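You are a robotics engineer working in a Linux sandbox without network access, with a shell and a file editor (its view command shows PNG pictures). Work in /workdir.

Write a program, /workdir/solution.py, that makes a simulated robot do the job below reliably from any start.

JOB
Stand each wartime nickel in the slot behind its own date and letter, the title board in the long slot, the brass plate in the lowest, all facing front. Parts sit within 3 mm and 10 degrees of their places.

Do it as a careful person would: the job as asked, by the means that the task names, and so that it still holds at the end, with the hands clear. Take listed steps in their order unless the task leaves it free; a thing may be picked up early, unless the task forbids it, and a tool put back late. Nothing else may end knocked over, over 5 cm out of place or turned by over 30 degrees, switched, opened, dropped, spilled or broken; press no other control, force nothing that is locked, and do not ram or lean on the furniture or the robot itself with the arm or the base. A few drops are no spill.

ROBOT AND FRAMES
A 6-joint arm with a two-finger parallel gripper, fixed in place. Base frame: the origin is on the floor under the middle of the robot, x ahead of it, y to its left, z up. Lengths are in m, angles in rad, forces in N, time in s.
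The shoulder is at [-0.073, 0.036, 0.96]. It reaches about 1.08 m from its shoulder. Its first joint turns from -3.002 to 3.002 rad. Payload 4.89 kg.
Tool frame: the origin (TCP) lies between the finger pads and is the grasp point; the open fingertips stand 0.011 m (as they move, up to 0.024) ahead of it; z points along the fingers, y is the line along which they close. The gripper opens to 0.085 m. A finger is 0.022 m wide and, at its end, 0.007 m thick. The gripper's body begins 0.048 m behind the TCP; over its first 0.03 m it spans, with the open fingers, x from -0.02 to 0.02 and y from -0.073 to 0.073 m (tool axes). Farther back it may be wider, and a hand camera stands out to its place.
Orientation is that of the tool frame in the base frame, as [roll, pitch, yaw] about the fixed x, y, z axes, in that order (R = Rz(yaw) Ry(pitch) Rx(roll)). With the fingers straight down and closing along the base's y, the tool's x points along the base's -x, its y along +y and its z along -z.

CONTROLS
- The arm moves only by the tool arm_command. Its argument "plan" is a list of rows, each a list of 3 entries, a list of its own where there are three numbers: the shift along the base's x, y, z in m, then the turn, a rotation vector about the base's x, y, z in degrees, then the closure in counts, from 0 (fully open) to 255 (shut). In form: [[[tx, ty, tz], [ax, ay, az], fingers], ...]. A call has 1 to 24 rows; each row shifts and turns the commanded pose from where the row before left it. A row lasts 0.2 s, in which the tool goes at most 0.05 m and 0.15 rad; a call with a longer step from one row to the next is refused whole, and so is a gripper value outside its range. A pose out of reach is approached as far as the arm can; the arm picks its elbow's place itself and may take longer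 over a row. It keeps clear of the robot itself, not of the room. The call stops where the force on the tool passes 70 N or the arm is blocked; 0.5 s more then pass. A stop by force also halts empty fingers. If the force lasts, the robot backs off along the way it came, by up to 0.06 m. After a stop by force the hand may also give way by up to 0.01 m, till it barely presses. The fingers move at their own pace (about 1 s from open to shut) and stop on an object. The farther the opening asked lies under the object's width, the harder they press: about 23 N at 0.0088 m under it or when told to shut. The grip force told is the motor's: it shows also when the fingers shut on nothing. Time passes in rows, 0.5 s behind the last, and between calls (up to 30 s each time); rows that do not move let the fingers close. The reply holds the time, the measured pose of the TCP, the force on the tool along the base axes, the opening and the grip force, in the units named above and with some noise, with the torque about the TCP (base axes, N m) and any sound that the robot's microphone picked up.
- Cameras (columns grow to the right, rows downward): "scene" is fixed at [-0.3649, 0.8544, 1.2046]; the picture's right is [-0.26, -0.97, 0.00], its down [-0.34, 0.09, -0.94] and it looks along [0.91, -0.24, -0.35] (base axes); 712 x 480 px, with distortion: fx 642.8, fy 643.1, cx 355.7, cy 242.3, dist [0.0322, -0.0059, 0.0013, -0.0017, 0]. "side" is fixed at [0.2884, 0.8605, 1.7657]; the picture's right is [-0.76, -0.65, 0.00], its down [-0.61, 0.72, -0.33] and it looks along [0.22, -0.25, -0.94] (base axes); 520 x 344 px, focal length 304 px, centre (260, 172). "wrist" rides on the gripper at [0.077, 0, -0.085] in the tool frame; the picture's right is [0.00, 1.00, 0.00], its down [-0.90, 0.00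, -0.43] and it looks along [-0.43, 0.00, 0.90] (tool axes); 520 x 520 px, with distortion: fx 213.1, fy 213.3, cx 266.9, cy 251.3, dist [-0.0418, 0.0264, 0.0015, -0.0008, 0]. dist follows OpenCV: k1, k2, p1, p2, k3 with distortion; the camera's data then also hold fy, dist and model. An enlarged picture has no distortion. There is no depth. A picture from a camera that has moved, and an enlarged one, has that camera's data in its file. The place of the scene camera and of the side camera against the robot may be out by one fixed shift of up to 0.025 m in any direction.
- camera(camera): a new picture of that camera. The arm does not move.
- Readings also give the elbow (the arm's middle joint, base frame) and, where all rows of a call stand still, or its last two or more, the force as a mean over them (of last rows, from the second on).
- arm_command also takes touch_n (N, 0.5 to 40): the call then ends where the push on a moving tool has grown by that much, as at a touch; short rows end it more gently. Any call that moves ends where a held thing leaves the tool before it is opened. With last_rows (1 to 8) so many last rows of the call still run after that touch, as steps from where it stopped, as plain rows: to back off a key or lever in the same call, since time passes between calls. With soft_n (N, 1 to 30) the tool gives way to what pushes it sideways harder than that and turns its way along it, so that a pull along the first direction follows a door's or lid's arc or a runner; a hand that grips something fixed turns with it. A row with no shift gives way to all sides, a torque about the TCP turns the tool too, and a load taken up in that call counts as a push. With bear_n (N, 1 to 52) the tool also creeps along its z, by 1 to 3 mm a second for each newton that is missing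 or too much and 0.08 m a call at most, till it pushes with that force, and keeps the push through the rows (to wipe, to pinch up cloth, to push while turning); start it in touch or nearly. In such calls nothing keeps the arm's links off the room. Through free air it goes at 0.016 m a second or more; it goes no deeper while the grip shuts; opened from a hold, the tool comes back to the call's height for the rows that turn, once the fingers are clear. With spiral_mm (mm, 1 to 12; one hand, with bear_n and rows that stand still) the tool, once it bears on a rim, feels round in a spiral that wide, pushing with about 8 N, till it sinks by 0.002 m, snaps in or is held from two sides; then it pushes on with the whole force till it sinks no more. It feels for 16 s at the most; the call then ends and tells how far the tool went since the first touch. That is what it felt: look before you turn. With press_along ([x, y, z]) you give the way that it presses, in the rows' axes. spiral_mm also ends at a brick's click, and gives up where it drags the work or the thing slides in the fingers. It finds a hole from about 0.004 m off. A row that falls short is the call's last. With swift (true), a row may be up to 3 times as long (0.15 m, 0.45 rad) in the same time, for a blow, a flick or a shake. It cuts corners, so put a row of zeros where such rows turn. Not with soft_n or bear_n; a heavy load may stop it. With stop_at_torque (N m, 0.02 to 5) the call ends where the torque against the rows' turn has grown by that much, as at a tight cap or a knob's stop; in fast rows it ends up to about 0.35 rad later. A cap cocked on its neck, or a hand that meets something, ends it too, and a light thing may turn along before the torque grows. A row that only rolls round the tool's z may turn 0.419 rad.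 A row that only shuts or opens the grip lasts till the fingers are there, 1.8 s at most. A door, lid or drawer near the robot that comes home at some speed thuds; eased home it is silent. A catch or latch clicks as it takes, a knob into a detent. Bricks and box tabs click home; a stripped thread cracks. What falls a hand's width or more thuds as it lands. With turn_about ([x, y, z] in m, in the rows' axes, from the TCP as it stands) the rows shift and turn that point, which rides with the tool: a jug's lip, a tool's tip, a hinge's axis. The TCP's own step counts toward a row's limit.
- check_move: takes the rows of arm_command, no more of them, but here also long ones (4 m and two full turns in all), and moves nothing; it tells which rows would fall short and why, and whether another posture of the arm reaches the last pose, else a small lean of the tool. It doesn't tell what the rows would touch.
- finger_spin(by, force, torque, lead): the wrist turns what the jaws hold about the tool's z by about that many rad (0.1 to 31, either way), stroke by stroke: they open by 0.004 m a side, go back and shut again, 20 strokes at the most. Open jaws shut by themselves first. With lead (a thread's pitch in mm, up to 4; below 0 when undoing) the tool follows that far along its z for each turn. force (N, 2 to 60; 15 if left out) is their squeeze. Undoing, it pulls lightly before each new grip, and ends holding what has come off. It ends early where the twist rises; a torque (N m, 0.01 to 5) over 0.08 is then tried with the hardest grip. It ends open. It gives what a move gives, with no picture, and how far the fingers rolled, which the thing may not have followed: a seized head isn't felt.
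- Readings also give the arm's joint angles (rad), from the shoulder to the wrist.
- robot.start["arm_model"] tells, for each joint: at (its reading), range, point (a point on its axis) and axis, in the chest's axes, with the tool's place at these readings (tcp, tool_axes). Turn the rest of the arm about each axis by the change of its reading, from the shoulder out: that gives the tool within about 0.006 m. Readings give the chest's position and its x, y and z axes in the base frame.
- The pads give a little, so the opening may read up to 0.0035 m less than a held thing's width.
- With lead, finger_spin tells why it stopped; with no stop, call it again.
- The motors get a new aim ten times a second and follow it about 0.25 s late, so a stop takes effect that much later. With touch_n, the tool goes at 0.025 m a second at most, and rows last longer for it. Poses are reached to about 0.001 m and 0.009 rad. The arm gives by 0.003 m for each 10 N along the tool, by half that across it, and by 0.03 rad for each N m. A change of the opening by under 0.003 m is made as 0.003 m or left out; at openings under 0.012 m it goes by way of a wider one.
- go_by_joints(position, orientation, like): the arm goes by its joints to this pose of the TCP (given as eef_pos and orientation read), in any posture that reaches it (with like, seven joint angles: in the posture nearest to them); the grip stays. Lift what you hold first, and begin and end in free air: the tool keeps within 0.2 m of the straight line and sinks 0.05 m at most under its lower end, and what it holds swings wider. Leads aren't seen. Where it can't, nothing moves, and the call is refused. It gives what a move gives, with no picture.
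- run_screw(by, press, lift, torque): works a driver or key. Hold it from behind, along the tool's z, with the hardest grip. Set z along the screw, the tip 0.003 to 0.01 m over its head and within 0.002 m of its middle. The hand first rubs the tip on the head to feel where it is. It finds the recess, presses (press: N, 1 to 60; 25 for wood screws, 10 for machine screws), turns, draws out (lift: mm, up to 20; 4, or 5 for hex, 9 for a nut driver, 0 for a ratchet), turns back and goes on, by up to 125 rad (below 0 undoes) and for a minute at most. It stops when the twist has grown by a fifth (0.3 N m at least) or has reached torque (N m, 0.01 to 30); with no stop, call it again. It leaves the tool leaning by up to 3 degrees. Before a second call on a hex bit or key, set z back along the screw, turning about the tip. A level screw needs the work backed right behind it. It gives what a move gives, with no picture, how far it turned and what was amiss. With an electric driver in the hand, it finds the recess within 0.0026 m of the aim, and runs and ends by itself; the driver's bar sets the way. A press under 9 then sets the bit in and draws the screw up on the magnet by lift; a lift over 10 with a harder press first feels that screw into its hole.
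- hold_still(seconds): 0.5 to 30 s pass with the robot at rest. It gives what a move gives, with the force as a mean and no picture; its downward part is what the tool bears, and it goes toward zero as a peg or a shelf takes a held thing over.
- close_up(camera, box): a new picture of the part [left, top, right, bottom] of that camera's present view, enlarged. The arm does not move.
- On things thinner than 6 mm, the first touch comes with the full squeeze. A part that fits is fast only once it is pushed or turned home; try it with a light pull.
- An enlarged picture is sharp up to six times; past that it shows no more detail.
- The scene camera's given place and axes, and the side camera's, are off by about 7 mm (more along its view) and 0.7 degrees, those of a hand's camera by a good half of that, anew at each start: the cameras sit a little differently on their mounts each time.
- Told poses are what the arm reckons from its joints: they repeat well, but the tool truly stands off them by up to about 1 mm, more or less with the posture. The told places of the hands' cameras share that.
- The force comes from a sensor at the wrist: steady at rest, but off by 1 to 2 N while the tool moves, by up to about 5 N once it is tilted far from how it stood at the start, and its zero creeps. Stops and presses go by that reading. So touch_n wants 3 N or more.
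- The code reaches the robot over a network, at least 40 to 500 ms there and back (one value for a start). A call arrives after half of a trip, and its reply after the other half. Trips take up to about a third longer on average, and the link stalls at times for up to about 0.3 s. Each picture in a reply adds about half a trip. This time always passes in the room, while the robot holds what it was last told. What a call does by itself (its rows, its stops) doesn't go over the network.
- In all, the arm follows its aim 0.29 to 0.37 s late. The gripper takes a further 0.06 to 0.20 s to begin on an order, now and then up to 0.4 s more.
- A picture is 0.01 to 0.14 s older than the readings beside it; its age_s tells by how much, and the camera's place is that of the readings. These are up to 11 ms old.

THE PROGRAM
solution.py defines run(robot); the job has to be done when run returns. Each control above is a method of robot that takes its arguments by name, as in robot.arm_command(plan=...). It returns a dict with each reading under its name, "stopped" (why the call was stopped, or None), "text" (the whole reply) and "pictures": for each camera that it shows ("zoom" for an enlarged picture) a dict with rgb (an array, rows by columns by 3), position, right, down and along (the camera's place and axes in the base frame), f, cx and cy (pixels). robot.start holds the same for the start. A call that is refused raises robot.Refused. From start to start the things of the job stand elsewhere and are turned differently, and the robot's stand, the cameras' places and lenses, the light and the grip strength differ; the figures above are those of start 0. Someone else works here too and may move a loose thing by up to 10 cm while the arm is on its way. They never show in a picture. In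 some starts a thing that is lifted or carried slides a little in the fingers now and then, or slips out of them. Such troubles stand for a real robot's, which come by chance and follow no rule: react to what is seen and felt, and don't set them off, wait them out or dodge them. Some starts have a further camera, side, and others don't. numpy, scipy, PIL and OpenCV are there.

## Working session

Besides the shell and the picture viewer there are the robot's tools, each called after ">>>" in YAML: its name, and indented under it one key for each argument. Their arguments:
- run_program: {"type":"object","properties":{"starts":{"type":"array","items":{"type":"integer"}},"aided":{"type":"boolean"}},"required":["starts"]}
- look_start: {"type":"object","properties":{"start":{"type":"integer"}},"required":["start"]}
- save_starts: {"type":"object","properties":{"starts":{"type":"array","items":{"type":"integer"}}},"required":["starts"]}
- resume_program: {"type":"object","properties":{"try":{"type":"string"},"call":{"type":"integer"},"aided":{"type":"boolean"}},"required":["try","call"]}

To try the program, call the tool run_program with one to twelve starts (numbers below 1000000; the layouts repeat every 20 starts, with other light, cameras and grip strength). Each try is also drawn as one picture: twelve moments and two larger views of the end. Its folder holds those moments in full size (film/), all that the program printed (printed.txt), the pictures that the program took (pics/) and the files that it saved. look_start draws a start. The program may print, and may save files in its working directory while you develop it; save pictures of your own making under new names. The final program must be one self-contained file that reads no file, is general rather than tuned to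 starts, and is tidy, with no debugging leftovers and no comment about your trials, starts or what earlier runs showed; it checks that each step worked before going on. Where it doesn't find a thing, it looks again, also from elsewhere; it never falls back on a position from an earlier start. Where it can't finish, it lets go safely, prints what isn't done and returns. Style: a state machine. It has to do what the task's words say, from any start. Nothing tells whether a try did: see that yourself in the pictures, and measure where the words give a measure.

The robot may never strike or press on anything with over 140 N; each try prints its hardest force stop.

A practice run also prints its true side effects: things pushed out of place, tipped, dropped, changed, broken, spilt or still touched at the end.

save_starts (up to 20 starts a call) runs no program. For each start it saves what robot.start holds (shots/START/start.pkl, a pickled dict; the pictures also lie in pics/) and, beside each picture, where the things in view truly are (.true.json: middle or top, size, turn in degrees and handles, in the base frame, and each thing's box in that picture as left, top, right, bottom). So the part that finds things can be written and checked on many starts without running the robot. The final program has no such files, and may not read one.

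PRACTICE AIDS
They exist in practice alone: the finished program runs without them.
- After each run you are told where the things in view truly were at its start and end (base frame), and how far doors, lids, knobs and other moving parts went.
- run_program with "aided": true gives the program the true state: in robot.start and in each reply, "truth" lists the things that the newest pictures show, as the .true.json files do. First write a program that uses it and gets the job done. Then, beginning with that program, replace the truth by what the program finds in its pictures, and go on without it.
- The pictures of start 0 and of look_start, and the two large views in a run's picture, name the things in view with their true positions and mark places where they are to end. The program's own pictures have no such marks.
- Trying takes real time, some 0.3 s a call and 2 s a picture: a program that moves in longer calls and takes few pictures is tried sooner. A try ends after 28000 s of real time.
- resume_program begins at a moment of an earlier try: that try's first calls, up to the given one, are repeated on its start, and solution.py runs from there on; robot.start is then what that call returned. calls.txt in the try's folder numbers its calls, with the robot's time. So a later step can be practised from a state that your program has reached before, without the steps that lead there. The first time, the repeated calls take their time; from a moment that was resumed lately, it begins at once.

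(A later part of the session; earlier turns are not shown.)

```bash
cd /workdir && awk '/== start70/,/== start76/' /tmp/sm018.txt | grep -v "TEXT" | cut -c1-120 | awk 'BEGIN{c=0} /== start/{c=0} {c++; if (c<34) print}'; awk '/== start79/,/== end/' /tmp/sm018.txt | cut -c1-120 | head -30
```

```text
== start70 Traceback (most recent call last):
  File "<frozen runpy>", line 203, in _run_mo gaps 7.0 6.9 15.8 6.9 0.5 3.0 -0.3 -0.1 0.9 0.7 0.4 0.8 0.8 18.3 18.2 18.1
[52-66 t153 c0.1] feel_about 1945 D 
    INJECT drop 1944 S insert [ 81.8  11.9 189.4]
    noted 1944 S  seen3 at[528.3 689.3 822.1] up0.77 err[-0.2 -0.4  0.1] yaw0.1 tilt121/121
[327-336 t762 c2.5] search 1944 S 
    INJECT drop title board sight_slot [-265.9  -79.1  209.6]
    noted title board  seen5 at[750.6 380.  808.8] up0.01 err[-0.3 -0.3 -1.2] yaw-0.3 tilt0/0
[353-362 t819 c0.5] search title board 
    INJECT drop title board sight_slot [-226.2  -82.2  211.5]
    noted title board  seen0 at[710.2 357.7 784.6] up-0.99 err[-0.3 -0.4 -0.5] yaw-0.2 tilt99/99
[376-392 t868 c4.4] search title board 
[423-439 t972 c0.1] feel_about title board 
    noted title board  seen3 [ 0.6 -0.1 39.2] [ -0.1 -89.8  -0.5] err[ 0.9 -0.4 -1.7] yaw-18.6 tilt90/90
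    noted title board  seen4 [ 0.7  0.6 39. ] [  0.2 -89.7  -0.3] err[ 0.6 -0.1 -1.7] yaw-29.2 tilt90/90
[475-536 t1164 c0.3] feel_about title board 
[536-544 t1186 c0.0] put_back title board 
   STOP 549 search stopped in row 4: the held thing left the tool;  [426.5 644.  939.5] [1.3, 0.9, 2.2]
   STOP 555 search stopped in row 9: the held thing left the tool;  [741.4 438.1 942.1] [-0.8, 1.0, 0.1]
    noted title board  seen0 at[994.8 334.8 793.6] up-0.93 err[-100.9  601.4 -858.4] yaw66.5 tilt104/90
[544-765 t1708 c58.2] search title board 
[765-777 t1739 c0.4] take title board 
    noted title board  seen0 at[1004.6  346.7  795.1] up-0.93 err[ -90.5  608.8 -868.3] yaw67.4 tilt103/90
[777-786 t1755 c2.2] search title board 
[786-798 t1791 c0.4] take title board 
[798-1006 t2228 c58.9] search title board 
    noted title board  seen0 at[1033.6  354.   776.5] up-0.89 err[  -2.8  425.4 -979.9] yaw66.7 tilt114/90
[1006-1015 t2245 c2.4] search title board 
    INJECT drop brass plate sight_slot [ 38.2 -76.1 208.5]
    noted brass plate  seen0 at[573.9 718.5 764.4] up-0.99 err[ 0.3 -0.7  0.4] yaw0.1 tilt84/91
[1032-1120 t2495 c24.8] search brass plate 
Traceback (most recent call last):
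  File "solution.py", line 1927, in shove
== start71 Not done: title board, brass plate gaps -1.1 0.9 0.6 -1.3 -0.6 0.5 0.7 -0.6 0.3 0.4 0.6
    INJECT drop 1945 S sight_slot [ 53.5 196.1 191.2]
    noted 1945 S  seen1 at[400.9 903.7 789.2] up0.10 err[-0.2  0.   0.3] yaw1.1 tilt79/79
[34-59 t119 c7.1] search 1945 S 
    INJECT drop title board sight_slot [  4.9 -29.1 212.9]
    noted title board  seen11 at[589.5 604.8 808.6] up0.70 err[ 0.6 -0.7 -1.3] yaw0.3 tilt44/44
[366-402 t847 c9.4] search title board 
   STOP 409 take stopped in row 3: the held thing left the tool;  [594.2 604.7 828.1] [0.4, -0.3, -0.5]
[402-411 t876 c0.4] take title board 
    noted title board  seen11 at[587.3 608.8 810. ] up0.66 err[ 0.4 -0.3 -1.6] yaw0.4 tilt41/40
[411-419 t890 c2.3] search title board 
    noted brass plate  seen4 at[337.7 890.  783.5] up0.05 err[-0.2 -0.2  1.5] yaw0.5 tilt3/0
[419-427 t902 c0.7] search brass plate 
[427-434 t927 c2.2] shove title board to [666.9 565.7 809.9]
    noted title board  seen12 at[617.4 592.4 782.1] up0.89 err[ 0.1  0.2 -1.7] yaw-0.4 tilt64/64
[434-442 t942 c2.6] search title board 
[442-448 t963 c0.1] shove brass plate to [313.  912.6 784.3]
    noted brass plate  seen4 at[316.8 907.5 782. ] up0.10 err[-0.4  0.3  0. ] yaw0.3 tilt6/0
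[448-457 t979 c0.5] search brass plate 
[457-464 t1001 c2.0] shove title board to [603.1 563.3 782.8]
    noted title board  seen12 at[600.9 569.3 783. ] up0.88 err[ 0.4 -0.1 -2.3] yaw0.1 tilt62/62
[464-472 t1014 c2.6] search title board 
[472-479 t1040 c0.1] shove brass plate to [343.6 886.8 781.4]
    noted brass plate  seen4 at[339.3 888.  783.2] up0.07 err[0.2 0.1 1.2] yaw0.5 tilt4/0
[479-487 t1054 c0.6] search brass plate 
[487-494 t1078 c1.9] shove title board to [583.1 540.5 783.5]
    noted title board  seen12 at[583.5 547.3 785.4] up0.88 err[ 0.3 -0.3 -1.7] yaw-0.1 tilt62/62
[494-502 t1090 c2.6] search title board 
[502-509 t1116 c0.1] shove brass plate to [364.4 865.3 783. ]
    noted brass plate  seen0 at[356.1 861.6 757.4] up0.19 err[ -6.4  -1.6 -24.6] yaw2.8 tilt21/0
[509-519 t1135 c2.5] search brass plate 
[519-525 t1155 c2.2] shove title board to [616.3 596.  785. ]
    noted title board  seen12 at[621.2 585.9 781.5] up0.92 err[ 0.5  0.  -1.1] yaw0.5 tilt67/67
== start74 Not done: title board gaps -0.4 -0.2 -0.1 -0.1 7.2 7.1 9.2 7.8 8.4 8.1 7.8 8.2 9.0 9.0 9.0 6.9 6.7 9.1 -0.2 -
   STOP 84 sight_slot stopped in row 24: the held thing left the tool;  [564.  510.4 972.5] [-0.4, 0.6, -0.3]
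    noted 1945 S  seen4 at[389.9 516.5 763.7] up1.00 err[-0.2 -0.7  1.2] yaw-0.0 tilt89/90
[84-102 t234 c5.2] search 1945 S 
   STOP 140 sight_slot stopped in row 13: the held thing left the tool;  [408.4 637.8 953.6] [0.0, -0.6, 0.0]
    noted 1942 S  seen4 at[429.3 713.4 775.4] up0.98 err[0.5 0.8 1.6] yaw0.1 tilt80/85
[140-158 t372 c5.9] search 1942 S 
    INJECT drop 1943 D insert [ 35.1   3.6 210. ]
    noted 1943 D  seen4 at[506.5 491.8 813.6] up1.00 err[-1.  -0.6  0.2] yaw0.3 tilt87/90
[198-206 t496 c2.1] search 1943 D 
[240-293 t689 c0.4] feel_about 1943 D 
[293-301 t712 c0.0] put_back 1943 D 
    noted 1943 D  seen4 at[505.7 491.4 813.5] up1.00 err[-0.5 -0.5  0. ] yaw0.9 tilt88/90
[301-310 t734 c1.7] search 1943 D 
[343-354 t849 c0.1] feel_about 1943 D 
    noted 1943 D  seen1 [ 0.6 -0.2 -0.9] [-0.  90.   0.1] err[ 0.6 -0.7  0.2] yaw-8.0 tilt90/90
    noted 1943 D  seen2 [ 0.5 -0.8  0.3] [-0.5 90.4  0.8] err[-0.6 -1.7  0.1] yaw-12.6 tilt91/90
    noted 1942 S  seen4 at[429.  712.8 775.6] up0.99 err[0.9 0.5 0.9] yaw-0.1 tilt82/85
[415-424 t1011 c1.9] search 1942 S 
   STOP 460 sight_slot stopped in row 4: the held thing left the tool;  [752.4 293.5 940.4] [-0.2, -0.5, -0.8]
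    noted 1944 P  seen2 at[751.  293.6 793.6] up0.02 err[-1.8 -1.   0.6] yaw-0.2 tilt1/0
[460-471 t1147 c0.4] search 1944 P 
    noted 1945 S  seen4 at[389.8 516.5 763.8] up1.00 err[-0.2 -0.7  1.3] yaw-0.0 tilt88/90
[552-560 t1342 c2.0] search 1945 S 
    INJECT drop title board sight_slot [-13.2 112.3 213.5]
    noted title board  seen0 at[677.5 454.1 780.5] up-0.90 err[ 0.1 -1.3  1.4] yaw0.6 tilt64/64
[603-611 t1455 c2.3] search title board 
    INJECT drop brass plate sight_slot [-42.1 -84.  196.2]
    noted brass plate  seen0 at[501.1 650.4 762.4] up-1.00 err[0.1 0.4 1. ] yaw-0.1 tilt91/90
[622-631 t1515 c2.0] search brass plate 
[642-650 t1578 c0.0] lay_down brass plate 
    noted brass plate  seen4 at[668.8 321.1 783.2] up0.08 err[-1.7 -1.5  1.1] yaw0.3 tilt5/0
[650-660 t1604 c0.5] search brass plate 
== start76 All parts stand in their slots. gaps -0.6 -0.6 2.8 -0.3 2.5 -0.3 -0.6 -0.2 -0.7 -0.8
== start79 Not done: 1942 P gaps 2.4 3.0 2.6 -0.5 -0.6 5.5 -0.3 2.0 -0.5 3.1 -0.1
   TEXT 107 heard: thud
    INJECT drop 1942 P sight_slot [-65.1  25.5 214.5]
    noted 1942 P  seen0 at[1001.6  380.1  763.4] up-1.00 err[ 173.9  -33.9 -179.7] yaw-5.4 tilt93/0
[107-295 t649 c44.6] search 1942 P 
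[295-304 t674 c1.7] take 1942 P 
    noted 1942 P  seen0 at[1008.6  387.7  763.7] up-1.00 err[ 169.7  -25.  -194.8] yaw-6.3 tilt89/0
[304-314 t700 c2.2] search 1942 P 
[314-324 t729 c1.1] take 1942 P 
    noted 1942 P  seen0 at[1015.4  389.9  763. ] up-1.00 err[201.2 -46.1 168.5] yaw82.6 tilt90/0
[324-332 t742 c1.7] search 1942 P 
[332-344 t771 c1.0] take 1942 P 
    noted 1942 P  seen0 at[1039.6  416.3  763.9] up-1.00 err[ 140.7  -26.2 -255.5] yaw-13.1 tilt89/0
[344-352 t783 c1.6] search 1942 P 
[352-361 t806 c1.0] take 1942 P 
    noted 1942 P  seen0 at[1050.5  419.5  763.7] up-1.00 err[251.6 -35.4 167. ] yaw81.4 tilt92/0
[361-369 t818 c2.0] search 1942 P 
[369-379 t846 c1.1] take 1942 P 
    noted 1942 P  seen0 at[1068.8  441.7  763.6] up-1.00 err[-137.4  -52.8  290.7] yaw166.6 tilt85/0
[379-388 t867 c1.7] search 1942 P 
[607-609 t1296 c0.6] survey brass plate missing []
   TEXT 621 heard: thud
    INJECT drop brass plate insert [  0.4 -88.3  93.3]
[621-630 t1344 c2.2] search brass plate 
[630-630 t1344 c0.0] shove 1942 P to [1068.8  441.7  763.6]
    noted 1942 P  seen0 at[1067.9  438.6  764.3] up-0.99 err[ 295.1 -107.9  344.9] yaw81.9 tilt87/0
[630-639 t1368 c2.0] search 1942 P 
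[639-639 t1368 c0.0] shove 1942 P to [1067.9  438.6  764.3]
    noted 1942 P  seen0 at[1065.5  439.   763.8] up-1.00 err[ 332.7  -75.3 -314.9] yaw-10.5 tilt89/0
[639-648 t1393 c1.7] search 1942 P 
```

```bash
cd /workdir && awk '/INJECT drop title/{f=1} f' runs/018_start60/dev.txt | cut -c1-150 | head -42; echo ------; awk '/INJECT drop title/{f=1} f' runs/018_start64/dev.txt | cut -c1-150 | head -48
```

```text
    INJECT drop title board insert [  0.1  75.5 213.6]
[324-325 t742 c0.0] insert title board 
[325-325 t742 c0.0] lose title board 
[325-325 t742 c0.0] choose title board title board
    outline 0.77 [610.7 792.7 805. ]
    outline 1.00 [610.8 792.2 805.7]
    noted title board placed=False seen0 at[610.8 792.2 805.7] up-0.88 err[-0.2  0.1 -2. ] yaw-0.3 tilt79/80
[325-341 t775 c5.8] search title board 
[341-341 t775 c0.0] sight_part title board err[-0.2  0.1 -2. ] yaw-0.3 tilt79/80
[341-350 t801 c0.5] take title board C cost=6.0 z=[-0.7 -0.7 -0. ] tilt=22 spare=29 w=0.0851
[351-354 t812 c0.5] sight_slot title board  err[0.6 1.3 0.3] yaw-0.6 tilt0/0 [516.3 667.4 760.3] -49.58
    push 7N gap 20.8 at[20.8  0.5 -0.7] rot[-0.2  1.4  0.4] [-2.6, -3.4, 5.6] [0.25, -0.02, 0.17]
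[354-363 t832 c0.0] insert title board 
[363-365 t836 c0.5] sight_slot title board  err[0.6 1.  0.3] yaw-0.6 tilt0/0 [516.  667.2 760.3] -49.59
    push 7N gap 21.2 at[21.4  0.9 -0.9] rot[0.4 0.8 0.9] [-1.1, -2.8, 5.1] [0.33, -0.1, 0.24]
[365-374 t856 c0.0] insert title board 
    push 11N gap 21.3 at[21.4  7.3  0.4] rot[-0.1  0.3  0.2] [-1.5, -2.6, 10.2] [0.2, -0.24, 0.22]
    push 7N gap 21.3 at[21.3 -0.4 -0.1] rot[-0.   0.6 -0.3] [-0.3, -3.3, 6.0] [0.27, -0.22, 0.22]
    push 7N gap 21.1 at[21.2 -1.5 -0.7] rot[0.  0.9 0.2] [-1.3, -2.5, 6.3] [0.33, -0.1, 0.24]
    push 7N gap 3.2 at[3.3 2.3 0.2] rot[-1.1  0.4  0.2] [-0.7, -3.3, 5.6] [0.34, -0.15, 0.27]
[374-401 t910 c0.1] feel_about title board 
[404-415 t945 c0.7] verify title board 
[415-415 t945 c0.0] choose title board title board
    outline 0.35 [592.7 731.3 907.5]
    outline 0.42 [775.3 531.6 797.6]
    outline 0.25 [585.4 728.5 859.6]
    outline 0.33 [583.8 734.4 884. ]
    outline 0.51 [1032.5  436.9  786.7]
    outline 0.45 [794.5 547.  780.5]
    outline 0.29 [587.4 724.7 876.7]
    outline 0.56 [1052.7  435.6  770.3]
    outline 0.44 [383.5 797.2 787.9]
    outline 0.85 [383.6 796.7 786.3]
    noted title board placed=False seen9 at[385.3 796.2 787.1] up0.99 err[ 1.7  0.1 -2.8] yaw-0.6 tilt97/97
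[415-501 t1148 c24.3] search title board 
[501-503 t1154 c0.1] sight_part brass plate err[1.7 1.2 0.2] yaw-0.8 tilt0/0
[503-508 t1172 c0.1] take brass plate E cost=0.0 z=[ 0.   0.4 -0.9] tilt=22 spare=33 w=0.0699
[509-511 t1178 c0.2] sight_slot brass plate  err[0.3 0.8 0.5] yaw-0.8 tilt0/0 [512.7 671.2 760.5] -51.82
   TEXT 512 heard: thud
    INJECT drop brass plate insert [  0.2 -60.2 179.8]
[511-512 t1180 c0.0] insert brass plate 
[512-512 t1180 c0.0] lose brass plate 
------
    INJECT drop title board insert [ -0.5  80.  211.2]
[325-326 t675 c0.0] insert title board 
[326-326 t675 c0.0] lose title board 
[326-326 t675 c0.0] choose title board title board
    outline 0.77 [567.8 718.4 816.9]
    noted title board placed=False seen0 at[567.8 718.4 816.9] up-0.80 err[-0.6  0.9 -1.5] yaw0.3 tilt68/69
[326-334 t690 c2.6] search title board 
[334-336 t696 c0.1] sight_part brass plate err[1.4 1.7 0.4] yaw-0.2 tilt0/0
[336-345 t718 c0.1] take brass plate E cost=0.0 z=[ 0.   0.3 -1. ] tilt=15 spare=22 w=0.0699
[346-348 t723 c0.2] sight_slot brass plate  err[0.4 1.3 0.2] yaw-0.2 tilt0/0 [488.3 620.4 760.2] -52.21
    push 12N gap 2.5 at[ 0.4 -0.4  2.6] rot[0.8 0.2 0.1] [0.4, -0.3, 12.6] [0.08, 0.07, -0.01]
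[348-353 t737 c0.0] insert brass plate 
    noted brass plate placed=True seen2 [ 0.2 -0.2 -0.2] [ 0.9 -1.  -1. ] err[0.4 0.9 0.1] yaw-1.2 tilt1/0
[356-358 t745 c0.2] verify brass plate 
[358-358 t745 c0.0] sight_part title board err[-0.6  0.9 -1.5] yaw0.3 tilt68/69
    outline 0.87 [567.6 718.5 816.5]
    noted title board placed=False seen0 at[567.6 718.5 816.5] up-0.80 err[-0.9  0.5 -1.4] yaw0.1 tilt68/69
[358-367 t767 c3.4] search title board 
[367-367 t767 c0.0] sight_part title board err[-0.9  0.5 -1.4] yaw0.1 tilt68/69
[367-377 t798 c0.6] take title board C cost=8.0 z=[-0.9 -0.5 -0. ] tilt=36 spare=130 w=0.0857
[378-381 t808 c0.5] sight_slot title board  err[0.6 1.4 0.2] yaw-0.2 tilt0/0 [488.5 620.3 760.2] -52.21
    push 7N gap 8.3 at[8.3 0.6 0.2] rot[0.2 0.  0. ] [0.3, -0.8, 5.7] [0.0, 0.14, 0.12]
[381-390 t827 c0.0] insert title board 
[390-392 t830 c0.5] sight_slot title board  err[0.2 1.2 0.2] yaw-0.2 tilt0/0 [488.1 620.5 760.2] -52.19
    push 7N gap 8.5 at[8.4 0.2 0.4] rot[ 0.  -0.2 -0.1] [0.2, -0.5, 4.9] [-0.07, 0.19, 0.07]
[392-397 t844 c0.0] insert title board 
    push 11N gap 24.8 at[24.8  7.4 -0.9] rot[ 0.2 -0.3  0.3] [-1.0, 1.3, 10.6] [0.04, 0.15, 0.15]
    push 7N gap 6.8 at[ 6.6 -0.2 -0.3] rot[-0.5  0.2 -1. ] [0.1, -0.7, 5.5] [-0.05, 0.19, 0.31]
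[397-406 t864 c0.0] feel_about title board 
[409-423 t899 c0.8] verify title board 
[423-423 t899 c0.0] choose title board title board
    outline 0.41 [557.1 676.6 875.6]
    outline 0.38 [748.2 457.6 797.9]
    outline 0.37 [761.  451.4 790.8]
    outline 0.29 [561.1 713.8 870.6]
    outline 0.44 [753.6 463.8 780.9]
    outline 0.40 [1018.3  435.2  757.9]
    outline 0.35 [579.1 693.  852.6]
   STOP 483 search stopped in row 4: the held thing left the tool; the commanded pose is now the measured one [588.3 609.1 920.2] [1.3, 0.0, 0.2]
    outline 0.41 [772.8 458.1 769.1]
    outline 0.42 [619.8 685.5 763.5]
    outline 0.53 [1017.3  401.3  774. ]
    outline 0.27 [591.1 715.8 830.2]
    outline 0.19 [476.7 726.6 811.1]
    outline 0.23 [494.2 411.3 757.8]
    outline 0.26 [555.9 617.4 864.6]
   STOP 548 search stopped in row 18: the force on the tool passed its limit at 70 N (the readings are from after the stop); the  [613.8 777.5 930.6] 
   STOP 552 search stopped in row 2: the force on the tool passed its limit at 70 N (the readings are from after the stop); the c [693.1 718.7 915.2] 
```

```bash
cd /workdir && cat dev/why.py dev/lg.py dev/ed.py; sed -n 1,231p src/a_model.py | grep -v "^ *$" | cut -c1-110 | sed -n 1,175p
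```

```text
import sys; sys.path[:0]=['/workdir','/workdir/dev']
from b5 import *; import lay
def job_at(run,n,k):
    L=load(run); l=[l for l in L if l['n']>=n][0]; job=lay.job_of(k); job.room=room_of(l); return job,l
if __name__=='__main__':
    job,l=job_at(sys.argv[1],int(sys.argv[2]),int(sys.argv[3])); room=job.room; p=room.named['title board']
    p.pose=p.pose if p.pose is not None else p.last
    print(p.pose[:3,3]*1000,(inverse(room.stand)@p.pose)[:3,3]*1000,(inverse(room.tray_of(p))@p.pose)[:3,3]*1000)
    pl=job.planners[TITLE]; fx=room.fixtures()
    for name,obs in (('none',fx[:1]),('stand',fx[:5]),('no stand',fx[:1]+fx[5:]),('all',fx+room.others(p))):
        t=pl.stance(p.pose,obs,True); print(name,np.isfinite(t).sum(),t.min())
import sys,pickle,cv2,os,numpy as np
def load(run):
    L=pickle.load(open(f'/workdir/runs/{run}/log.pkl','rb'))
    fs=sorted((f for f in os.listdir(f'/workdir/runs/{run}/pics') if f.endswith('zoom.png')),key=lambda f:int(f.split('_')[0]))
    for k,l in enumerate(L):
        l['pic']['rgb']=np.ascontiguousarray(cv2.imread(f'/workdir/runs/{run}/pics/{fs[k]}')[...,::-1]) if len(fs)==len(L) else cv2.imdecode(l['pic']['rgb'],1)
    return L
def sheet(ims,nc,sz,tags=None,out='/workdir/m.png',gamma=.7):
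    o=[]
    for k,im in enumerate(ims):
        im=cv2.resize((255*(im/255.)**gamma).astype(np.uint8),(sz,int(sz*im.shape[0]/im.shape[1])),interpolation=cv2.INTER_AREA)
        if tags: cv2.putText(im,tags[k],(3,14),0,.5,(0,255,0))
        o.append(im)
    while len(o)%nc: o.append(o[0]*0)
    cv2.imwrite(out,np.vstack([np.hstack(o[i:i+nc]) for i in range(0,len(o),nc)])[...,::-1])
if __name__=='__main__':
    L=load(sys.argv[1]); sel=[l for l in L if eval(sys.argv[2],dict(l))]
    sheet([l['pic']['rgb'] for l in sel],int(sys.argv[3]),int(sys.argv[4]),[f"{l['n']} {l['state']} {l['part']}" for l in sel]); print(len(sel),sel[0]['pic']['rgb'].shape,[round(l['pic']['f']) for l in sel])
def sub(f,a,b,c=1):
    s=open(f).read(); assert s.count(a)>=1,(f,a); open(f,'w').write(s.replace(a,b,c))
def between(f,a,b,new):
    s=open(f).read(); i=s.index(a); j=s.index(b,i) if b else len(s); open(f,'w').write(s[:i]+new+s[j:])
A,B,B2,C,D,R,J,Z=[f'/workdir/src/{n}.py' for n in 'a_model b_vision b_vision2 c_arm d_plan e_room f_job zz_dev'.split()]
"""Stands the wartime nickels, the title board and the brass plate in the stepped stand.
The hand camera finds every thing by its lettering. It is first calibrated on the stand's
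labels; each part is then sighted, gripped, carried, lowered by touch and checked.
Poses are 4x4 matrices, lengths are in metres. A part's and the stand's x runs along the
lettering, y to the back and z up.
"""
import base64
import functools
import itertools
import math
import cv2
import numpy as np
from scipy.optimize import least_squares, linear_sum_assignment
from scipy.spatial.transform import Rotation
MM = 0.001
DEG = math.pi / 180
UP = np.array([0.0, 0.0, 1.0])
# ---------------------------------------------------------------- poses
def pose(position=(0, 0, 0), rotation=np.eye(3)):
    result = np.eye(4)
    result[:3, :3] = rotation
    result[:3, 3] = position
    return result
def turn(vector):
    return pose(rotation=cv2.Rodrigues(np.array(vector, float))[0])
def upright(position, yaw):
    return pose(position) @ turn(UP * yaw)
def inverse(frame):
    return pose(-frame[:3, 3] @ frame[:3, :3], frame[:3, :3].T)
def shifted(frame, shift):
    return pose(shift) @ frame
def carry(frame, points):
    """The points as the frame, or each of several frames, places them."""
    origin = frame[:3, 3] if frame.ndim == 2 else frame[..., None, :3, 3]
    return np.asarray(points) @ frame[..., :3, :3].swapaxes(-1, -2) + origin
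def nudged(frame, change):
    """The frame shifted by change[:3] and turned by change[3:], both in its own axes."""
    return frame @ pose(change[:3]) @ turn(change[3:6])
def turn_between(first, second):
    return Rotation.from_matrix(second[:3, :3] @ first[:3, :3].T).as_rotvec()
def angle_between(first, second):
    return float(np.linalg.norm(turn_between(first, second)))
def distance(first, second):
    return float(np.linalg.norm(first[:3, 3] - second[:3, 3]))
def bearing(vector):
    return math.atan2(vector[1], vector[0])
def heading(angle):
    return np.array([math.cos(angle), math.sin(angle), 0.0])
def lattice(size, count):
    """Points that fill a box of that size, so many along each edge."""
    return np.array(list(itertools.product(np.linspace(-0.5, 0.5, count), repeat=3))) * size
def corners(size):
    return lattice(size, 2)
# ---------------------------------------------------------------- the things
# One-bit picture of the lettering at 0.2 mm a pixel: the pieces of the dates and the plate's
# words in the top row, the title board's words below.
LETTERING = """
@SHEET@
"""
SHEET = cv2.imdecode(np.frombuffer(base64.b64decode(LETTERING), np.uint8), 0) / np.float32(255)
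SHEET_PITCH = 0.2 * MM
DATES = ["1942 P", "1942 S", "1943 P", "1943 D", "1943 S", "1944 P", "1944 D", "1944 S",
         "1945 P", "1945 D", "1945 S"]
FACE = pose(rotation=[[1, 0, 0], [0, 0, -1], [0, 1, 0]])
QUARTER_TURNS = [turn([0, quarter * math.pi / 2, 0]) for quarter in range(4)]
HALF_TURNS = [np.eye(4), turn(UP * math.pi)]
BRASS_TONES = ("etched", "dull")
def without_sheen(flat, pitch, tone):
    """Words on brass are faint beside its sheen, so in their tones only the strokes are kept."""
    if tone not in BRASS_TONES:
        return flat
    return flat - cv2.GaussianBlur(flat, (0, 1), 3 * MM / pitch)
class Print:
    """Lettering on a thing: its picture, its place there and the tone in which it is bright."""
    def __init__(self, ink, width, place, tone, date=None):
        self.ink, self.place, self.tone, self.date = ink, place, tone, date
        self.size = np.array([width, width * ink.shape[0] / ink.shape[1]])
    def picture(self, pitch, blur=0.7):
        cols, rows = np.round(self.size / pitch).astype(int)
        step = pitch * self.ink.shape[1] / self.size[0]
        soft = cv2.GaussianBlur(self.ink, (0, 0), blur * step)
        across, down = np.array(self.ink.shape[::-1]) - 1 - step * np.array([cols - 1, rows - 1])
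        grid = np.array([[step, 0, across / 2], [0, step, down / 2]])
        picture = cv2.warpAffine(soft, grid, (cols, rows), borderMode=cv2.BORDER_REPLICATE,
                                 flags=cv2.INTER_LINEAR | cv2.WARP_INVERSE_MAP)
        return without_sheen(picture, pitch, self.tone)
def date_ink(date):
    """The date set from its pieces. Dates are printed to one width, so a wide D shrinks them."""
    digit, letter = 105 + 40 * "2345".index(date[3]), 265 + 50 * "PDS".index(date[5])
    ink = np.zeros((60, 210), np.float32)
    ink[5:55, 5:110] = SHEET[:50, :105]
    ink[5:55, 110:150] = SHEET[:50, digit:digit + 40]
    ink[5:55, 160:210] = SHEET[:50, letter:letter + 50]
    scale = 0.9846 if date[5] == "D" else 1.0
    return cv2.warpAffine(ink, np.array([[scale, 0, 6.5 * (1 - scale)],
                                         [0, scale, 29.5 * (1 - scale)]]), (210, 60))
DATE_INK = {date: date_ink(date) for date in DATES}
DATE_INK[None] = np.mean(list(DATE_INK.values()), axis=0)
class Kind:
    """A sort of part: its size, how deep its slot is and how high its rest on the tray."""
    def __init__(self, size, slot_depth, rest_height, overlap, lean):
        self.size = np.array(size) * MM
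        self.slot_depth, self.rest_height = slot_depth * MM, rest_height * MM
        self.overlap, self.lean = overlap * MM, lean * DEG
        self.spins = QUARTER_TURNS if size[0] == size[2] else QUARTER_TURNS[::2]
    def height(self, frame):
        """How high the part stands when it is turned so."""
        return np.abs(frame[2, :3]) @ self.size
    def face_print(self, ink, width, x, z, tone):
        place = pose([x * MM, -self.size[1] / 2, z * MM]) @ FACE
        return Print(ink, width * MM, place, tone)
HOLDER = Kind((50, 6, 50), 9, 9, 25, 3.0)
TITLE = Kind((160, 6, 85), 19, 20, 28, 2.0)
PLATE = Kind((70, 4, 28), 8, 9, 13, 4.0)
KINDS = (HOLDER, TITLE, PLATE)
TRAY_SIZE = np.array([240, 200, 8]) * MM
BACK_REST = np.array([0, 68, 0]) * MM
def holder_prints(date):
    return [HOLDER.face_print(DATE_INK[date], 43.0, 0, 16.5, "white")]
TITLE_PRINTS = [TITLE.face_print(SHEET[52:115, 0:355], 70.5, -32.3, 27.7, "gold"),
                TITLE.face_print(SHEET[52:115, 355:680], 64.5, 35.3, 27.7, "gold"),
                TITLE.face_print(SHEET[137:197, 160:520], 71.5, 0, 11.1, "gold")]
# The brass mirrors what is around it, so its words may differ from it in colour alone, and its
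# top edge shines.
PLATE_PRINTS = [PLATE.face_print(SHEET[:50, 415:715], 59.1, 0, 3.3, tone) for tone in BRASS_TONES]
PLATE_EDGE = Print(np.pad(np.ones((20, 345), np.float32), 15), 75 * MM,
                   pose(UP * PLATE.size[2] / 2), "paper")
STAND_SIZE = np.array([260, 200, 70]) * MM
STEPS = [(-100 * MM, 14 * MM), (-72 * MM, 30 * MM), (-24 * MM, 50 * MM), (24 * MM, 70 * MM)]
LABELS = np.array([[63 * (k - (count - 1) / 2), -60.75 + 48 * row, 30.3 + 20 * row]
                   for row, count in enumerate((4, 4, 3)) for k in range(count)]) * MM
LABEL_SIZE = np.array([46, 15]) * MM
LABEL_TO_SLOT = np.array([0, 15, -0.3]) * MM
LONG_SLOT = np.array([0, 86.1, 70]) * MM
LOWEST_SLOT = np.array([0, -87.7, 14]) * MM
def label_print(index, date):
    return Print(DATE_INK[date], 42 * MM, pose(LABELS[index]), "dark", date)
class Part:
    """A thing to be stood, and what is known of it."""
    def __init__(self, name, kind, prints, mouth=None):
        self.name, self.kind, self.prints = name, kind, prints
        self.marks = prints + [PLATE_EDGE] * (kind is PLATE)
        self.mouth = mouth      # the mouth of its own slot, in the stand's frame
        self.rest = None        # its frame as it stood on its tray
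        self.pose = None        # its frame as last seen, or None while it is missing
        self.last = None        # its frame before it went missing
        self.berth = None       # its frame in the stand's, while it is in a slot there
        self.shade = None
        self.read = True        # whether its lettering has shown which way round it is
        self.moved = False
        self.placed = False
        self.leans = False      # whether it is in its place but for leaning
        self.attempts = 0
        self.searches = 0
        self.barred = []        # grasps that have failed on it
    def berth_at(self, mouth, spin=np.eye(4)):
        """The part's frame in the stand's, when it is stood in that slot and turned so."""
        return shifted(spin, mouth + UP * (self.kind.height(spin) / 2 - self.kind.slot_depth))
    @property
    def seat(self):
        return self.berth_at(self.mouth)
    def mislay(self):
        if self.pose is not None:
            self.last = self.pose
        self.pose, self.berth, self.placed, self.leans = None, None, False, False
```

```bash
cd /workdir && awk '/INJECT drop title/{f=1} f' runs/018_start70/dev.txt | grep -v "outline\|choose\|lose" | cut -c1-135 | sed -n 8,45p; echo; for r in 66 78 76; do echo "--- $r"; awk '/INJECT drop title/{f=1} f' runs/018_start$r/dev.txt | grep "title" | grep "take\|noted\|INJ\|lay_\|put_\|feel" | cut -c1-135 | head -24; done; grep -h "take title" runs/015_*/dev.txt | cut -c1-120
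```

```text
[375-376 t842 c0.0] sight_slot title board  err[0.3 0.2 0.2] yaw0.0 tilt1/1 [546.1 618.4 761.2] 117.03
    noted title board placed=False seen0 at[710.2 357.7 784.6] up-0.99 err[-0.3 -0.4 -0.5] yaw-0.2 tilt99/99
[376-392 t868 c4.4] search title board 
[392-392 t868 c0.0] sight_part title board err[-0.3 -0.4 -0.5] yaw-0.2 tilt99/99
[392-401 t894 c0.4] take title board C cost=8.0 z=[-0.7 -0.7 -0. ] tilt=46 spare=127 w=0.0848
[402-404 t901 c0.6] sight_slot title board  err[0.4 0.3 0.2] yaw0.0 tilt1/1 [545.8 618.5 761.2] 117.04
    push 7N gap 18.3 at[18.3 -0.4  0.9] rot[0.  0.1 0.1] [-1.4, 1.0, 6.6] [-0.26, 0.05, -0.19]
[404-412 t919 c0.0] insert title board 
[412-414 t922 c0.5] sight_slot title board  err[0.1 0.2 0. ] yaw0.0 tilt1/1 [546.1 618.3 761. ] 117.05
    push 7N gap 18.2 at[18.3  0.5  0.9] rot[-0.   0.1  0.4] [-0.7, 1.1, 4.8] [-0.18, 0.07, -0.15]
[414-423 t941 c0.0] insert title board 
    push 11N gap 18.1 at[18.2 -7.6  0.9] rot[-0.1  0.1  0.4] [-0.7, 1.6, 10.2] [-0.39, -0.17, -0.17]
    push 7N gap 18.3 at[18.2 -1.   0.6] rot[ 0.3  0.1 -0.1] [-1.2, 0.8, 6.1] [-0.24, 0.06, -0.18]
    push 7N gap 0.3 at[0.2 0.8 1.2] rot[-0.2  0.1 -0.2] [-0.6, 1.4, 6.3] [-0.24, 0.12, -0.19]
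[423-439 t972 c0.1] feel_about title board 
    noted title board placed=False seen3 [ 0.6 -0.1 39.2] [ -0.1 -89.8  -0.5] err[ 0.9 -0.4 -1.7] yaw-18.6 tilt90/90
    noted title board placed=False seen4 [ 0.7  0.6 39. ] [  0.2 -89.7  -0.3] err[ 0.6 -0.1 -1.7] yaw-29.2 tilt90/90
[442-447 t986 c0.4] verify title board 
[447-447 t986 c0.0] sight_part title board err[ 0.6 -0.1 -1.7] yaw-29.2 tilt90/90
[447-456 t1006 c0.0] take title board F cost=0.0 z=[-0.7  0.  -0.7] tilt=45 spare=284 w=0.006
[457-459 t1013 c0.2] sight_slot title board  err[0.4 0.2 0.4] yaw0.0 tilt1/1 [546.  618.5 761.4] 117.04
    push 12N gap 8.5 at[-0.  -0.2  8.7] rot[0.  1.4 0. ] [0.9, -0.1, 11.1] [0.02, -0.05, 0.03]
[459-464 t1029 c0.0] insert title board 
[464-466 t1034 c0.2] sight_slot title board  err[ 0.2  0.1 -0. ] yaw0.0 tilt1/1 [546.2 618.4 761. ] 117.03
    push 12N gap 8.9 at[-0.2  0.1  9. ] rot[-0.1  0.7 -0.3] [1.1, -0.8, 10.1] [0.02, 0.0, 0.12]
[466-475 t1055 c0.0] insert title board 
    push 19N gap 17.2 at[-1.4 -7.8 17.3] rot[ 0.1  0.6 -0.2] [1.2, -3.8, 17.8] [-0.27, 0.0, -0.06]
    push 12N gap 7.6 at[0.7 0.1 7.8] rot[0.3 1.8 0. ] [-0.9, 2.9, 8.5] [-0.06, -0.08, -0.01]
    push 12N gap 7.9 at[ 2.2 -0.   8. ] rot[0.1 0.6 0. ] [0.3, 0.5, 11.0] [-0.02, -0.08, 0.01]
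    push 12N gap 8.0 at[-3.4 -0.2  8.1] rot[ 0.5  0.7 -0.3] [-0.2, 2.3, 10.1] [-0.07, 0.01, -0.04]
    push 12N gap 7.5 at[3.6 0.4 7.6] rot[ 0.1  1.  -0.3] [0.7, -0.1, 10.2] [0.07, -0.06, 0.06]
    push 12N gap 7.8 at[-5.9  0.3  7.9] rot[ 0.3  0.6 -0.1] [-0.1, 1.5, 11.1] [0.08, -0.02, -0.02]
    push 12N gap 7.5 at[-1.4  0.7  7.6] rot[0.3 0.8 0. ] [0.2, 2.5, 10.4] [-0.05, -0.1, -0.03]
    push 12N gap 16.0 at[-1.4 -2.8 15.9] rot[ 0.9 -0.6 -0.2] [-0.6, 0.1, 11.2] [-0.11, 0.01, 0.1]
    push 12N gap 5.8 at[4.5 0.1 5.6] rot[ 0.1 -1.1 -0.1] [0.0, -1.9, 11.3] [-0.27, -0.03, -0.01]
    push 12N gap 5.1 at[-4.   0.6  5.5] rot[-0.3  2.9  0.3] [-0.7, 0.8, 9.5] [-0.28, -0.22, 0.05]
[475-536 t1164 c0.3] feel_about title board 
[536-544 t1186 c0.0] put_back title board 

--- 66
    INJECT drop title board insert [-18.   56.5 214.7]
    noted title board placed=False seen12 at[577.4 772.8 803.4] up0.88 err[ 0.4 -1.7 -2.1] yaw-0.3 tilt93/93
[777-790 t2022 c0.3] take title board C cost=6.0 z=[0.6 0.8 0. ] tilt=10 spare=16 w=0.0856
[791-800 t2058 c0.0] lay_down title board 
    noted title board placed=False seen10 at[692.1 423.2 781.6] up1.00 err[-0.9 -1.6 -2. ] yaw-0.2 tilt91/90
[809-818 t2114 c0.3] take title board C cost=6.0 z=[-0.7  0.7 -0. ] tilt=45 spare=272 w=0.0853
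    noted title board placed=False seen3 [-3.7  0.3 38. ] [-127.3    0.1 -127.1] err[ 0.9  0.1 -2.1] yaw-13.1 tilt91/91
    noted title board placed=False seen6 [-3.5  0.5 38.2] [-127.3    0.1 -127.2] err[ 1.2  0.1 -2. ] yaw-11.1 tilt91/91
[836-849 t2193 c0.1] take title board F cost=0.0 z=[-0.7  0.  -0.7] tilt=46 spare=230 w=0.0061
[870-884 t2286 c0.1] feel_about title board 
    noted title board placed=True seen3 [ 0.4 -0.2 -0.3] [-0.1  0.   0.1] err[-0.2 -1.3 -0.5] yaw0.3 tilt1/1
    noted title board placed=True seen1 [ 0.3 -0.1 -1. ] [-0.1  0.   0.1] err[ 0.2 -1.4 -0.8] yaw0.2 tilt1/1
--- 78
    INJECT drop title board insert [  1.5  76.9 212.2]
    noted title board placed=False seen0 at[664.4 678.8 803.7] up-0.87 err[ 0.9 -0.9 -0.3] yaw1.0 tilt89/89
[495-503 t1057 c0.5] take title board C cost=6.0 z=[-0.6 -0.8 -0. ] tilt=9 spare=43 w=0.0852
[504-509 t1073 c0.0] lay_down title board 
    noted title board placed=False seen0 at[691.6 361.9 780.2] up-1.00 err[1.1 0.2 0.2] yaw0.0 tilt87/90
[518-532 t1132 c0.5] take title board C cost=6.0 z=[-0.7 -0.7 -0. ] tilt=45 spare=293 w=0.0856
[553-590 t1248 c0.2] feel_about title board 
    noted title board placed=False seen3 at[647.6 623.6 832.3] up0.48 err[ 1.4 -0.1 -1.4] yaw0.5 tilt90/90
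[613-623 t1324 c0.1] take title board F cost=0.3 z=[-0.7  0.  -0.7] tilt=52 spare=164 w=0.006
    noted title board placed=False seen3 [ 2.7 -0.4  8. ] [0. 6. 0.] err[-0.3 -0.4 -0.9] yaw0.1 tilt6/6
    noted title board placed=False seen3 [1.9 1.3 8.4] [-0.9  6.2  0.5] err[-0.2 -0.8 -1.1] yaw0.5 tilt6/6
[641-652 t1382 c0.1] take title board F cost=0.0 z=[ 0.  0. -1.] tilt=6 spare=59 w=0.006
    noted title board placed=True seen3 [ 0.3 -0.5 -0.3] [ 0.2 -0.1  0.1] err[ 0.1 -0.5  0.1] yaw0.2 tilt0/0
    noted title board placed=True seen3 [ 0.2 -0.2 -0.6] [ 0.5 -0.2  0.1] err[ 0.1 -0.6 -0.4] yaw0.1 tilt1/0
--- 76
    INJECT drop title board insert [  0.5  85.4 176.4]
    noted title board placed=True seen6 [ 0.8 -0.8 -0.8] [-0.5 -0.1 -0.5] err[-0.5 -0.5 -0.7] yaw0.2 tilt1/0
    noted title board placed=True seen3 [ 0.4 -0.4 -0.4] [0.5 0.  0. ] err[-1.4  0.1 -0.4] yaw0.7 tilt0/0
[302-314 t650 c0.1] take title board F cost=0.0 z=[ 0.  0. -1.] tilt=0 spare=84 w=0.006
[465-474 t1112 c0.1] take title board F cost=0.0 z=[ 0.  0. -1.] tilt=0 spare=81 w=0.0059
[496-508 t1210 c0.9] take title board C cost=8.0 z=[-0.7 -0.7 -0. ] tilt=46 spare=92 w=0.0851
[598-604 t1420 c0.7] take title board C cost=8.0 z=[-0.6 -0.8 -0. ] tilt=38 spare=119 w=0.0851
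[688-698 t1629 c0.8] take title board C cost=8.0 z=[-0.8 -0.6 -0. ] tilt=53 spare=74 w=0.0847
[774-789 t1836 c0.7] take title board 
[798-808 t1894 c0.7] take title board 
[816-825 t1941 c0.7] take title board 
[833-842 t1987 c0.5] take title board 
[850-860 t2035 c0.8] take title board 
[869-883 t2094 c0.7] take title board C cost=8.0 z=[-0.9 -0.5 -0. ] tilt=61 spare=64 w=0.0851
[402-411 t938 c0.1] take title board F cost=0.0 z=[ 0.1  0.  -1. ] tilt=8 spare=29 w=0.006
[424-432 t993 c0.9] take title board C cost=6.0 z=[0.7 0.7 0. ] tilt=45 spare=75 w=0.0852
[318-327 t689 c0.1] take title board F cost=0.0 z=[ 0.  0. -1.] tilt=0 spare=139 w=0.006
[348-357 t772 c2.0] take title board 
[366-375 t828 c1.8] take title board 
[384-395 t886 c0.6] take title board C cost=8.0 z=[0.5 0.9 0. ] tilt=30 spare=107 w=0.0853
[414-426 t949 c0.1] take title board F cost=0.0 z=[ 0.7  0.  -0.7] tilt=45 spare=85 w=0.006
[306-318 t650 c0.2] take title board F cost=0.0 z=[ 0.  0. -1.] tilt=0 spare=51 w=0.006
[331-338 t710 c1.1] take title board C cost=8.0 z=[ 0.6 -0.8  0. ] tilt=37 spare=163 w=0.0848
[357-368 t780 c0.2] take title board F cost=0.0 z=[ 0.7  0.  -0.7] tilt=45 spare=49 w=0.006
[362-367 t778 c0.1] take title board F cost=0.0 z=[ 0.  0. -1.] tilt=0 spare=162 w=0.006
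[380-393 t852 c1.7] take title board C cost=8.0 z=[-0.7 -0.7 -0. ] tilt=46 spare=252 w=0.0848
[423-432 t940 c0.1] take title board F cost=0.0 z=[-0.7  0.  -0.7] tilt=45 spare=160 w=0.006
```

```bash
cd /workdir && cat src/b_vision2.py; python3 dev/lg.py 018_start66 "405<n<=414" 2 640; cp m.png m2.png; python3 dev/lg.py 018_start60 "512<n<=521" 2 640
```

```text
# ---------------------------------------------------------------- seeing a part that has fallen

COIN_RADIUS = 10.6 * MM
COIN_HEIGHT = -2 * MM
ROUGH = np.array([1 * MM, 1 * MM, 1 * MM, 0.7 * DEG, 1 * DEG, 1 * DEG])


def shades(rgb):
    """Redness, yellowness and brightness of each pixel, all as logarithms."""
    logs = np.log(cv2.GaussianBlur(rgb, (0, 0), 0.8) + 4)
    return np.dstack([logs[..., 0] - logs[..., 1], logs[..., 1] - logs[..., 2], logs.mean(axis=2)])


def shade_of(view, frame, kind):
    """The shade of a part's front."""
    plane = frame @ pose([0, -kind.size[1] / 2, kind.size[2] / 5]) @ FACE
    spots = np.mgrid[-0.4:0.4:9j, -0.25:0.25:5j, 0:1].reshape(3, -1).T * kind.size[[0, 2, 1]]
    return np.median(sample(shades(view.rgb), view.project(carry(plane, spots))[None])[0], axis=0)


def sample(image, pixels):
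    return cv2.remap(image, np.ascontiguousarray(pixels, np.float32), None, cv2.INTER_LINEAR)


class Wireframe:
    """Short strokes along a part's edges and coin rims, each with the two faces that meet there."""

    def __init__(self, kind):
        strokes = []
        for a, b, c in ((0, 1, 2), (2, 1, 0)):
            for first, second, step in itertools.product((-1, 1), (-1, 1), np.arange(-3.5, 4) / 8):
                along, side, face = np.eye(3)[a], first * np.eye(3)[c], second * np.eye(3)[b]
                middle = (along * step + (side + face) / 2) * kind.size
                strokes.append((middle, along, face, side, kind.size[a] / 8))
        for sign, angle in itertools.product((-1, 1), np.arange(12) * 30 * DEG):
            if kind is HOLDER:
                face, spoke = sign * np.eye(3)[1], np.array([math.cos(angle), 0, math.sin(angle)])
                middle = face * kind.size / 2 + UP * COIN_HEIGHT + COIN_RADIUS * spoke
                strokes.append((middle, np.cross(face, spoke), face, 0 * face, 10 * MM))
        middles, alongs, self.faces, self.sides, self.weights = map(np.array, zip(*strokes))
        self.middles, self.on_coin = middles, ~self.sides.any(axis=1)
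        self.points = np.vstack([middles, middles + alongs * MM]).astype(np.float32)
        inner = np.mgrid[-0.4:0.4:6j, 0:1, -0.4:0.4:4j].reshape(3, -1).T * kind.size
        self.inner = inner.astype(np.float32)
        self.outer = 1.6 * self.inner[np.abs(inner / kind.size).max(axis=1) > 0.39]

    def strengths(self, eyes):
        """How much each stroke counts, for eyes given in the part's frame."""
        face = eyes @ self.faces.T - (self.middles * self.faces).sum(axis=1)
        side = eyes @ self.sides.T - (self.middles * self.sides).sum(axis=1)
        edge = np.array([0, 1, 0.3])[(face > 0).astype(int) + (side > 0)]
        coin = np.clip(2.5 * face / np.linalg.norm(eyes, axis=1, keepdims=True), 0, 1)
        return np.where(self.on_coin, coin, edge) * self.weights


class Evidence:
    """What one view shows of a part: edges, its colour and coins. Known things are left out."""

    def __init__(self, view, part, known):
        self.view = view
        self.free = np.ones(view.rgb.shape[:2], np.float32)
        for frame, size in known:
            outline = view.project(carry(frame, corners(size + 2 * MM)))
            if np.abs(outline).max() < 5000:
                cv2.fillConvexPoly(self.free, cv2.convexHull(outline.astype(np.int32)), 0)
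        self.shades = shades(view.rgb)
        across, down = (cv2.Sobel(self.shades * np.float32([2, 2, 1]), -1, *order, scale=1 / 8)
                        for order in ((1, 0), (0, 1)))
        xx, yy, xy = (product.sum(axis=2) for product in (across ** 2, down ** 2, across * down))
        size = np.sqrt(xx + yy) + 1e-6
        slant = np.dstack([yy - xx, -2 * xy]) * (self.free / (size * (size + 0.035)))[..., None]
        self.edges = [cv2.GaussianBlur(slant, (0, 0), blur) * gain
                      for blur, gain in ((5, 3), (2.5, 1.7), (0.6, 1))]
        self.colour = None
        if part.kind is not HOLDER:
            red, yellow, light = np.moveaxis(self.shades - part.shade.astype(np.float32), 2, 0)
            if part.kind is TITLE:
                match = np.minimum((0.17 - red - yellow) / 0.1, (1.0 - light) / 0.3)
            else:
                match = np.minimum((yellow - red + 0.22) / 0.1,
                                   (light + 0.7 + 1.5 * np.maximum(yellow, 0)) / 0.3)
            self.colour = cv2.GaussianBlur(np.clip(match, -1, 1) * self.free, (0, 0), 4)

    def coins(self):
        """Frames of holders that would show the coins in this view, each in both its slants."""
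        grey = np.clip((self.shades[..., 2] - 2) * 70, 0, 255).astype(np.uint8)
        found = []
        for region in cv2.MSER_create(3, 60, 6000, 0.5).detectRegions(grey)[0]:
            hull = cv2.convexHull(region)
            spread = np.cov(region.T) + np.eye(2) / 12
            area = 4 * math.pi * math.sqrt(max(np.linalg.det(spread), 0))
            if (len(hull) < 8 or len(region) < 0.985 * area
                    or self.free[region[:, 1], region[:, 0]].mean() < 0.7):
                continue
            rays = np.c_[region, np.ones(len(region))] @ np.linalg.inv(self.view.matrix[:, :3]).T
            rays /= np.linalg.norm(rays, axis=1, keepdims=True)
            (_, minor, major), axes = np.linalg.eigh(np.cov(rays.T))
            ray, ratio = rays.mean(axis=0), math.sqrt(minor / major)
            centre = self.view.eye + ray * COIN_RADIUS / (2 * math.sqrt(major))
            if ratio > 0.18 and all(np.linalg.norm(centre - c) > 8 * MM for c, _ in found):
                found += [(centre, ratio * ray + sign * math.sqrt(1 - ratio ** 2) * axes[:, 1])
                          for sign in (-1, 1)]
        return [facing_frame(centre + back * HOLDER.size[1] / 2, back) for centre, back in found]

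    def pixels(self, frames, points):
        matrices = (self.view.matrix @ frames).astype(np.float32)
        image = points @ matrices[:, :, :3].transpose(0, 2, 1) + matrices[:, None, :, 3]
        return image[..., :2] / np.maximum(image[..., 2:], 1e-3)

    def tint(self, frame, wireframe):
        """How well the part's colour fills its face at that frame."""
        if self.colour is None:
            return 1
        return sample(self.colour, self.pixels(frame[None], wireframe.inner)).mean()

    def agreement(self, frames, wireframe, level):
        """For each frame, how well the part there explains the view, and how much of it shows."""
        middles, ends = np.split(self.pixels(frames, wireframe.points), 2, axis=1)
        across, down = np.moveaxis(ends - middles, 2, 0)
        slant = sample(self.edges[level], middles)
        along = ((slant[..., 0] * (across ** 2 - down ** 2) + slant[..., 1] * 2 * across * down)
                 / (across ** 2 + down ** 2 + 0.05))
        eyes = np.einsum("nij,ni->nj", frames[:, :3, :3], self.view.eye - frames[:, :3, 3])
        strengths = wireframe.strengths(eyes)
        score = (np.maximum(along, -0.1) * strengths).sum(axis=1)
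        if self.colour is not None:
            inside = sample(self.colour, self.pixels(frames, wireframe.inner)).mean(axis=1)
            around = sample(self.colour, self.pixels(frames, wireframe.outer))
            open_to_view = np.abs(eyes[:, 1]) / np.linalg.norm(eyes, axis=1) + 0.15
            score += ((inside - np.maximum(around, 0).mean(axis=1)) * open_to_view
                      * strengths.sum(axis=1) * (1.0, 0.5, 0.2)[level])
        return score, strengths.sum(axis=1)


def facing_frame(position, back):
    """A frame at the position whose y runs along back."""
    across = np.cross(back, UP + [0.01, 0.02, 0])
    across /= np.linalg.norm(across)
    return pose(position, np.column_stack([across, back / np.linalg.norm(back),
                                           np.cross(across, back) / np.linalg.norm(back)]))


def outline_guesses(evidence, kind, near):
    """Many rough frames for the part, from the coins or from the patches of its colour."""
    if kind is HOLDER:
        coins = [frame for seen in evidence for frame in seen.coins()
                 if -0.035 < frame[2, 3] - near[2] < 0.12]
        return [[frame @ turn([0, spin * DEG, 0]) @ pose(-UP * COIN_HEIGHT)
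                 for spin in range(0, 360, 10)] for frame in coins]
    cells = near + np.mgrid[-0.16:0.16:65j, -0.16:0.16:65j, -0.02:0.1:25j].reshape(3, 65, -1).T
    votes = sum(sample(cv2.GaussianBlur(np.maximum(seen.colour, 0), (0, 0), kind.size[2] * 400),
                       seen.view.project(cells)) ** 0.5 for seen in evidence).ravel()
    best = np.argsort(-votes)[:3000:10]
    centres = best_apart([(votes[k], pose(cells.reshape(-1, 3)[k])) for k in best], 3)
    backs = [math.sin(slope) * heading(yaw) + math.cos(slope) * UP
             for slope in np.arange(1, 92, 15) * DEG
             for yaw in np.linspace(0, math.tau, 1 + int(24 * math.sin(slope)), endpoint=False)]
    spins = np.array([turn([0, spin * DEG, 0]) for spin in range(0, 180, 12)])
    return [list(facing_frame(centre[:3, 3], back) @ spins) for centre in centres for back in backs]


def fit_outline(evidence, kind, groups):
    """The frame whose outline best agrees with the views, and its score; from groups of guesses."""
    wireframe, chance = Wireframe(kind), np.random.default_rng(0)

    def scores(frames, level):
        sums = sum(np.array(seen.agreement(frames.reshape(-1, 4, 4), wireframe, level))
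                   for seen in evidence)
        return (sums[0] / sums[1]).reshape(frames.shape[:-2])

    def changed(frames, changes):
        steps = np.tile(np.eye(4), (*changes.shape[:-1], 1, 1))
        steps[..., :3, 3] = changes[..., :3]
        steps[..., :3, :3] = Rotation.from_rotvec(
            changes[..., 3:].reshape(-1, 3)).as_matrix().reshape(*changes.shape[:-1], 3, 3)
        return frames @ steps

    frames = np.array([group[k] for group in groups
                       for k in np.argsort(-scores(np.array(group), 0))[:3]])
    size = np.r_[[1, 1, 1], 2.5 / kind.size[[2, 0, 0]]] * (2 if kind is TITLE else 1)
    for level, count, spread in ((0, 24, 4), (1, 12, 2), (2, 4, 1), (2, 4, 0.4)):
        frames = frames[np.argsort(-scores(frames, level))[:count]]
        if spread == 1 and kind is HOLDER:
            frames = np.vstack([frames @ spin for spin in QUARTER_TURNS])
        for shrink in np.geomspace(1, 0.35, 7):
            changes = chance.normal(size=(len(frames), 40, 6)) * size * spread * MM * shrink
            order = np.argsort(-scores(changed(frames[:, None], changes), level), axis=1)
            best = np.take_along_axis(changes, order[:, :4, None], axis=1)
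            frames = changed(frames, best.mean(axis=1))
    final = scores(frames, 2)
    return frames[final.argmax()], float(final.max())


def orient(views, part, frame):
    """Tells front from back and top from bottom, by the lettering or else by the turn before.

    Gives the frame and the views that show the lettering.
    """
    same = [frame @ spin @ flip for spin in part.kind.spins for flip in HALF_TURNS]
    seen = [sum(s.score for s in sight_all(views, option, part.prints, 4 * MM)) for option in same]
    if max(seen) > 0:
        frame = same[np.argmax(seen)]
    else:
        frame = min(same[:2] if part.kind is HOLDER else same,
                    key=lambda option: angle_between(option, part.last)
                    + 3 * max(view.facing(option @ FACE) for view in views))
    frame, sightings = track(views, frame, part.marks, ROUGH, 5 * MM) or (frame, [])
    return frame, reading(sightings)
4 (520, 520, 3) [473, 389, 364, 375]
4 (520, 520, 3) [359, 391, 365, 414]
```

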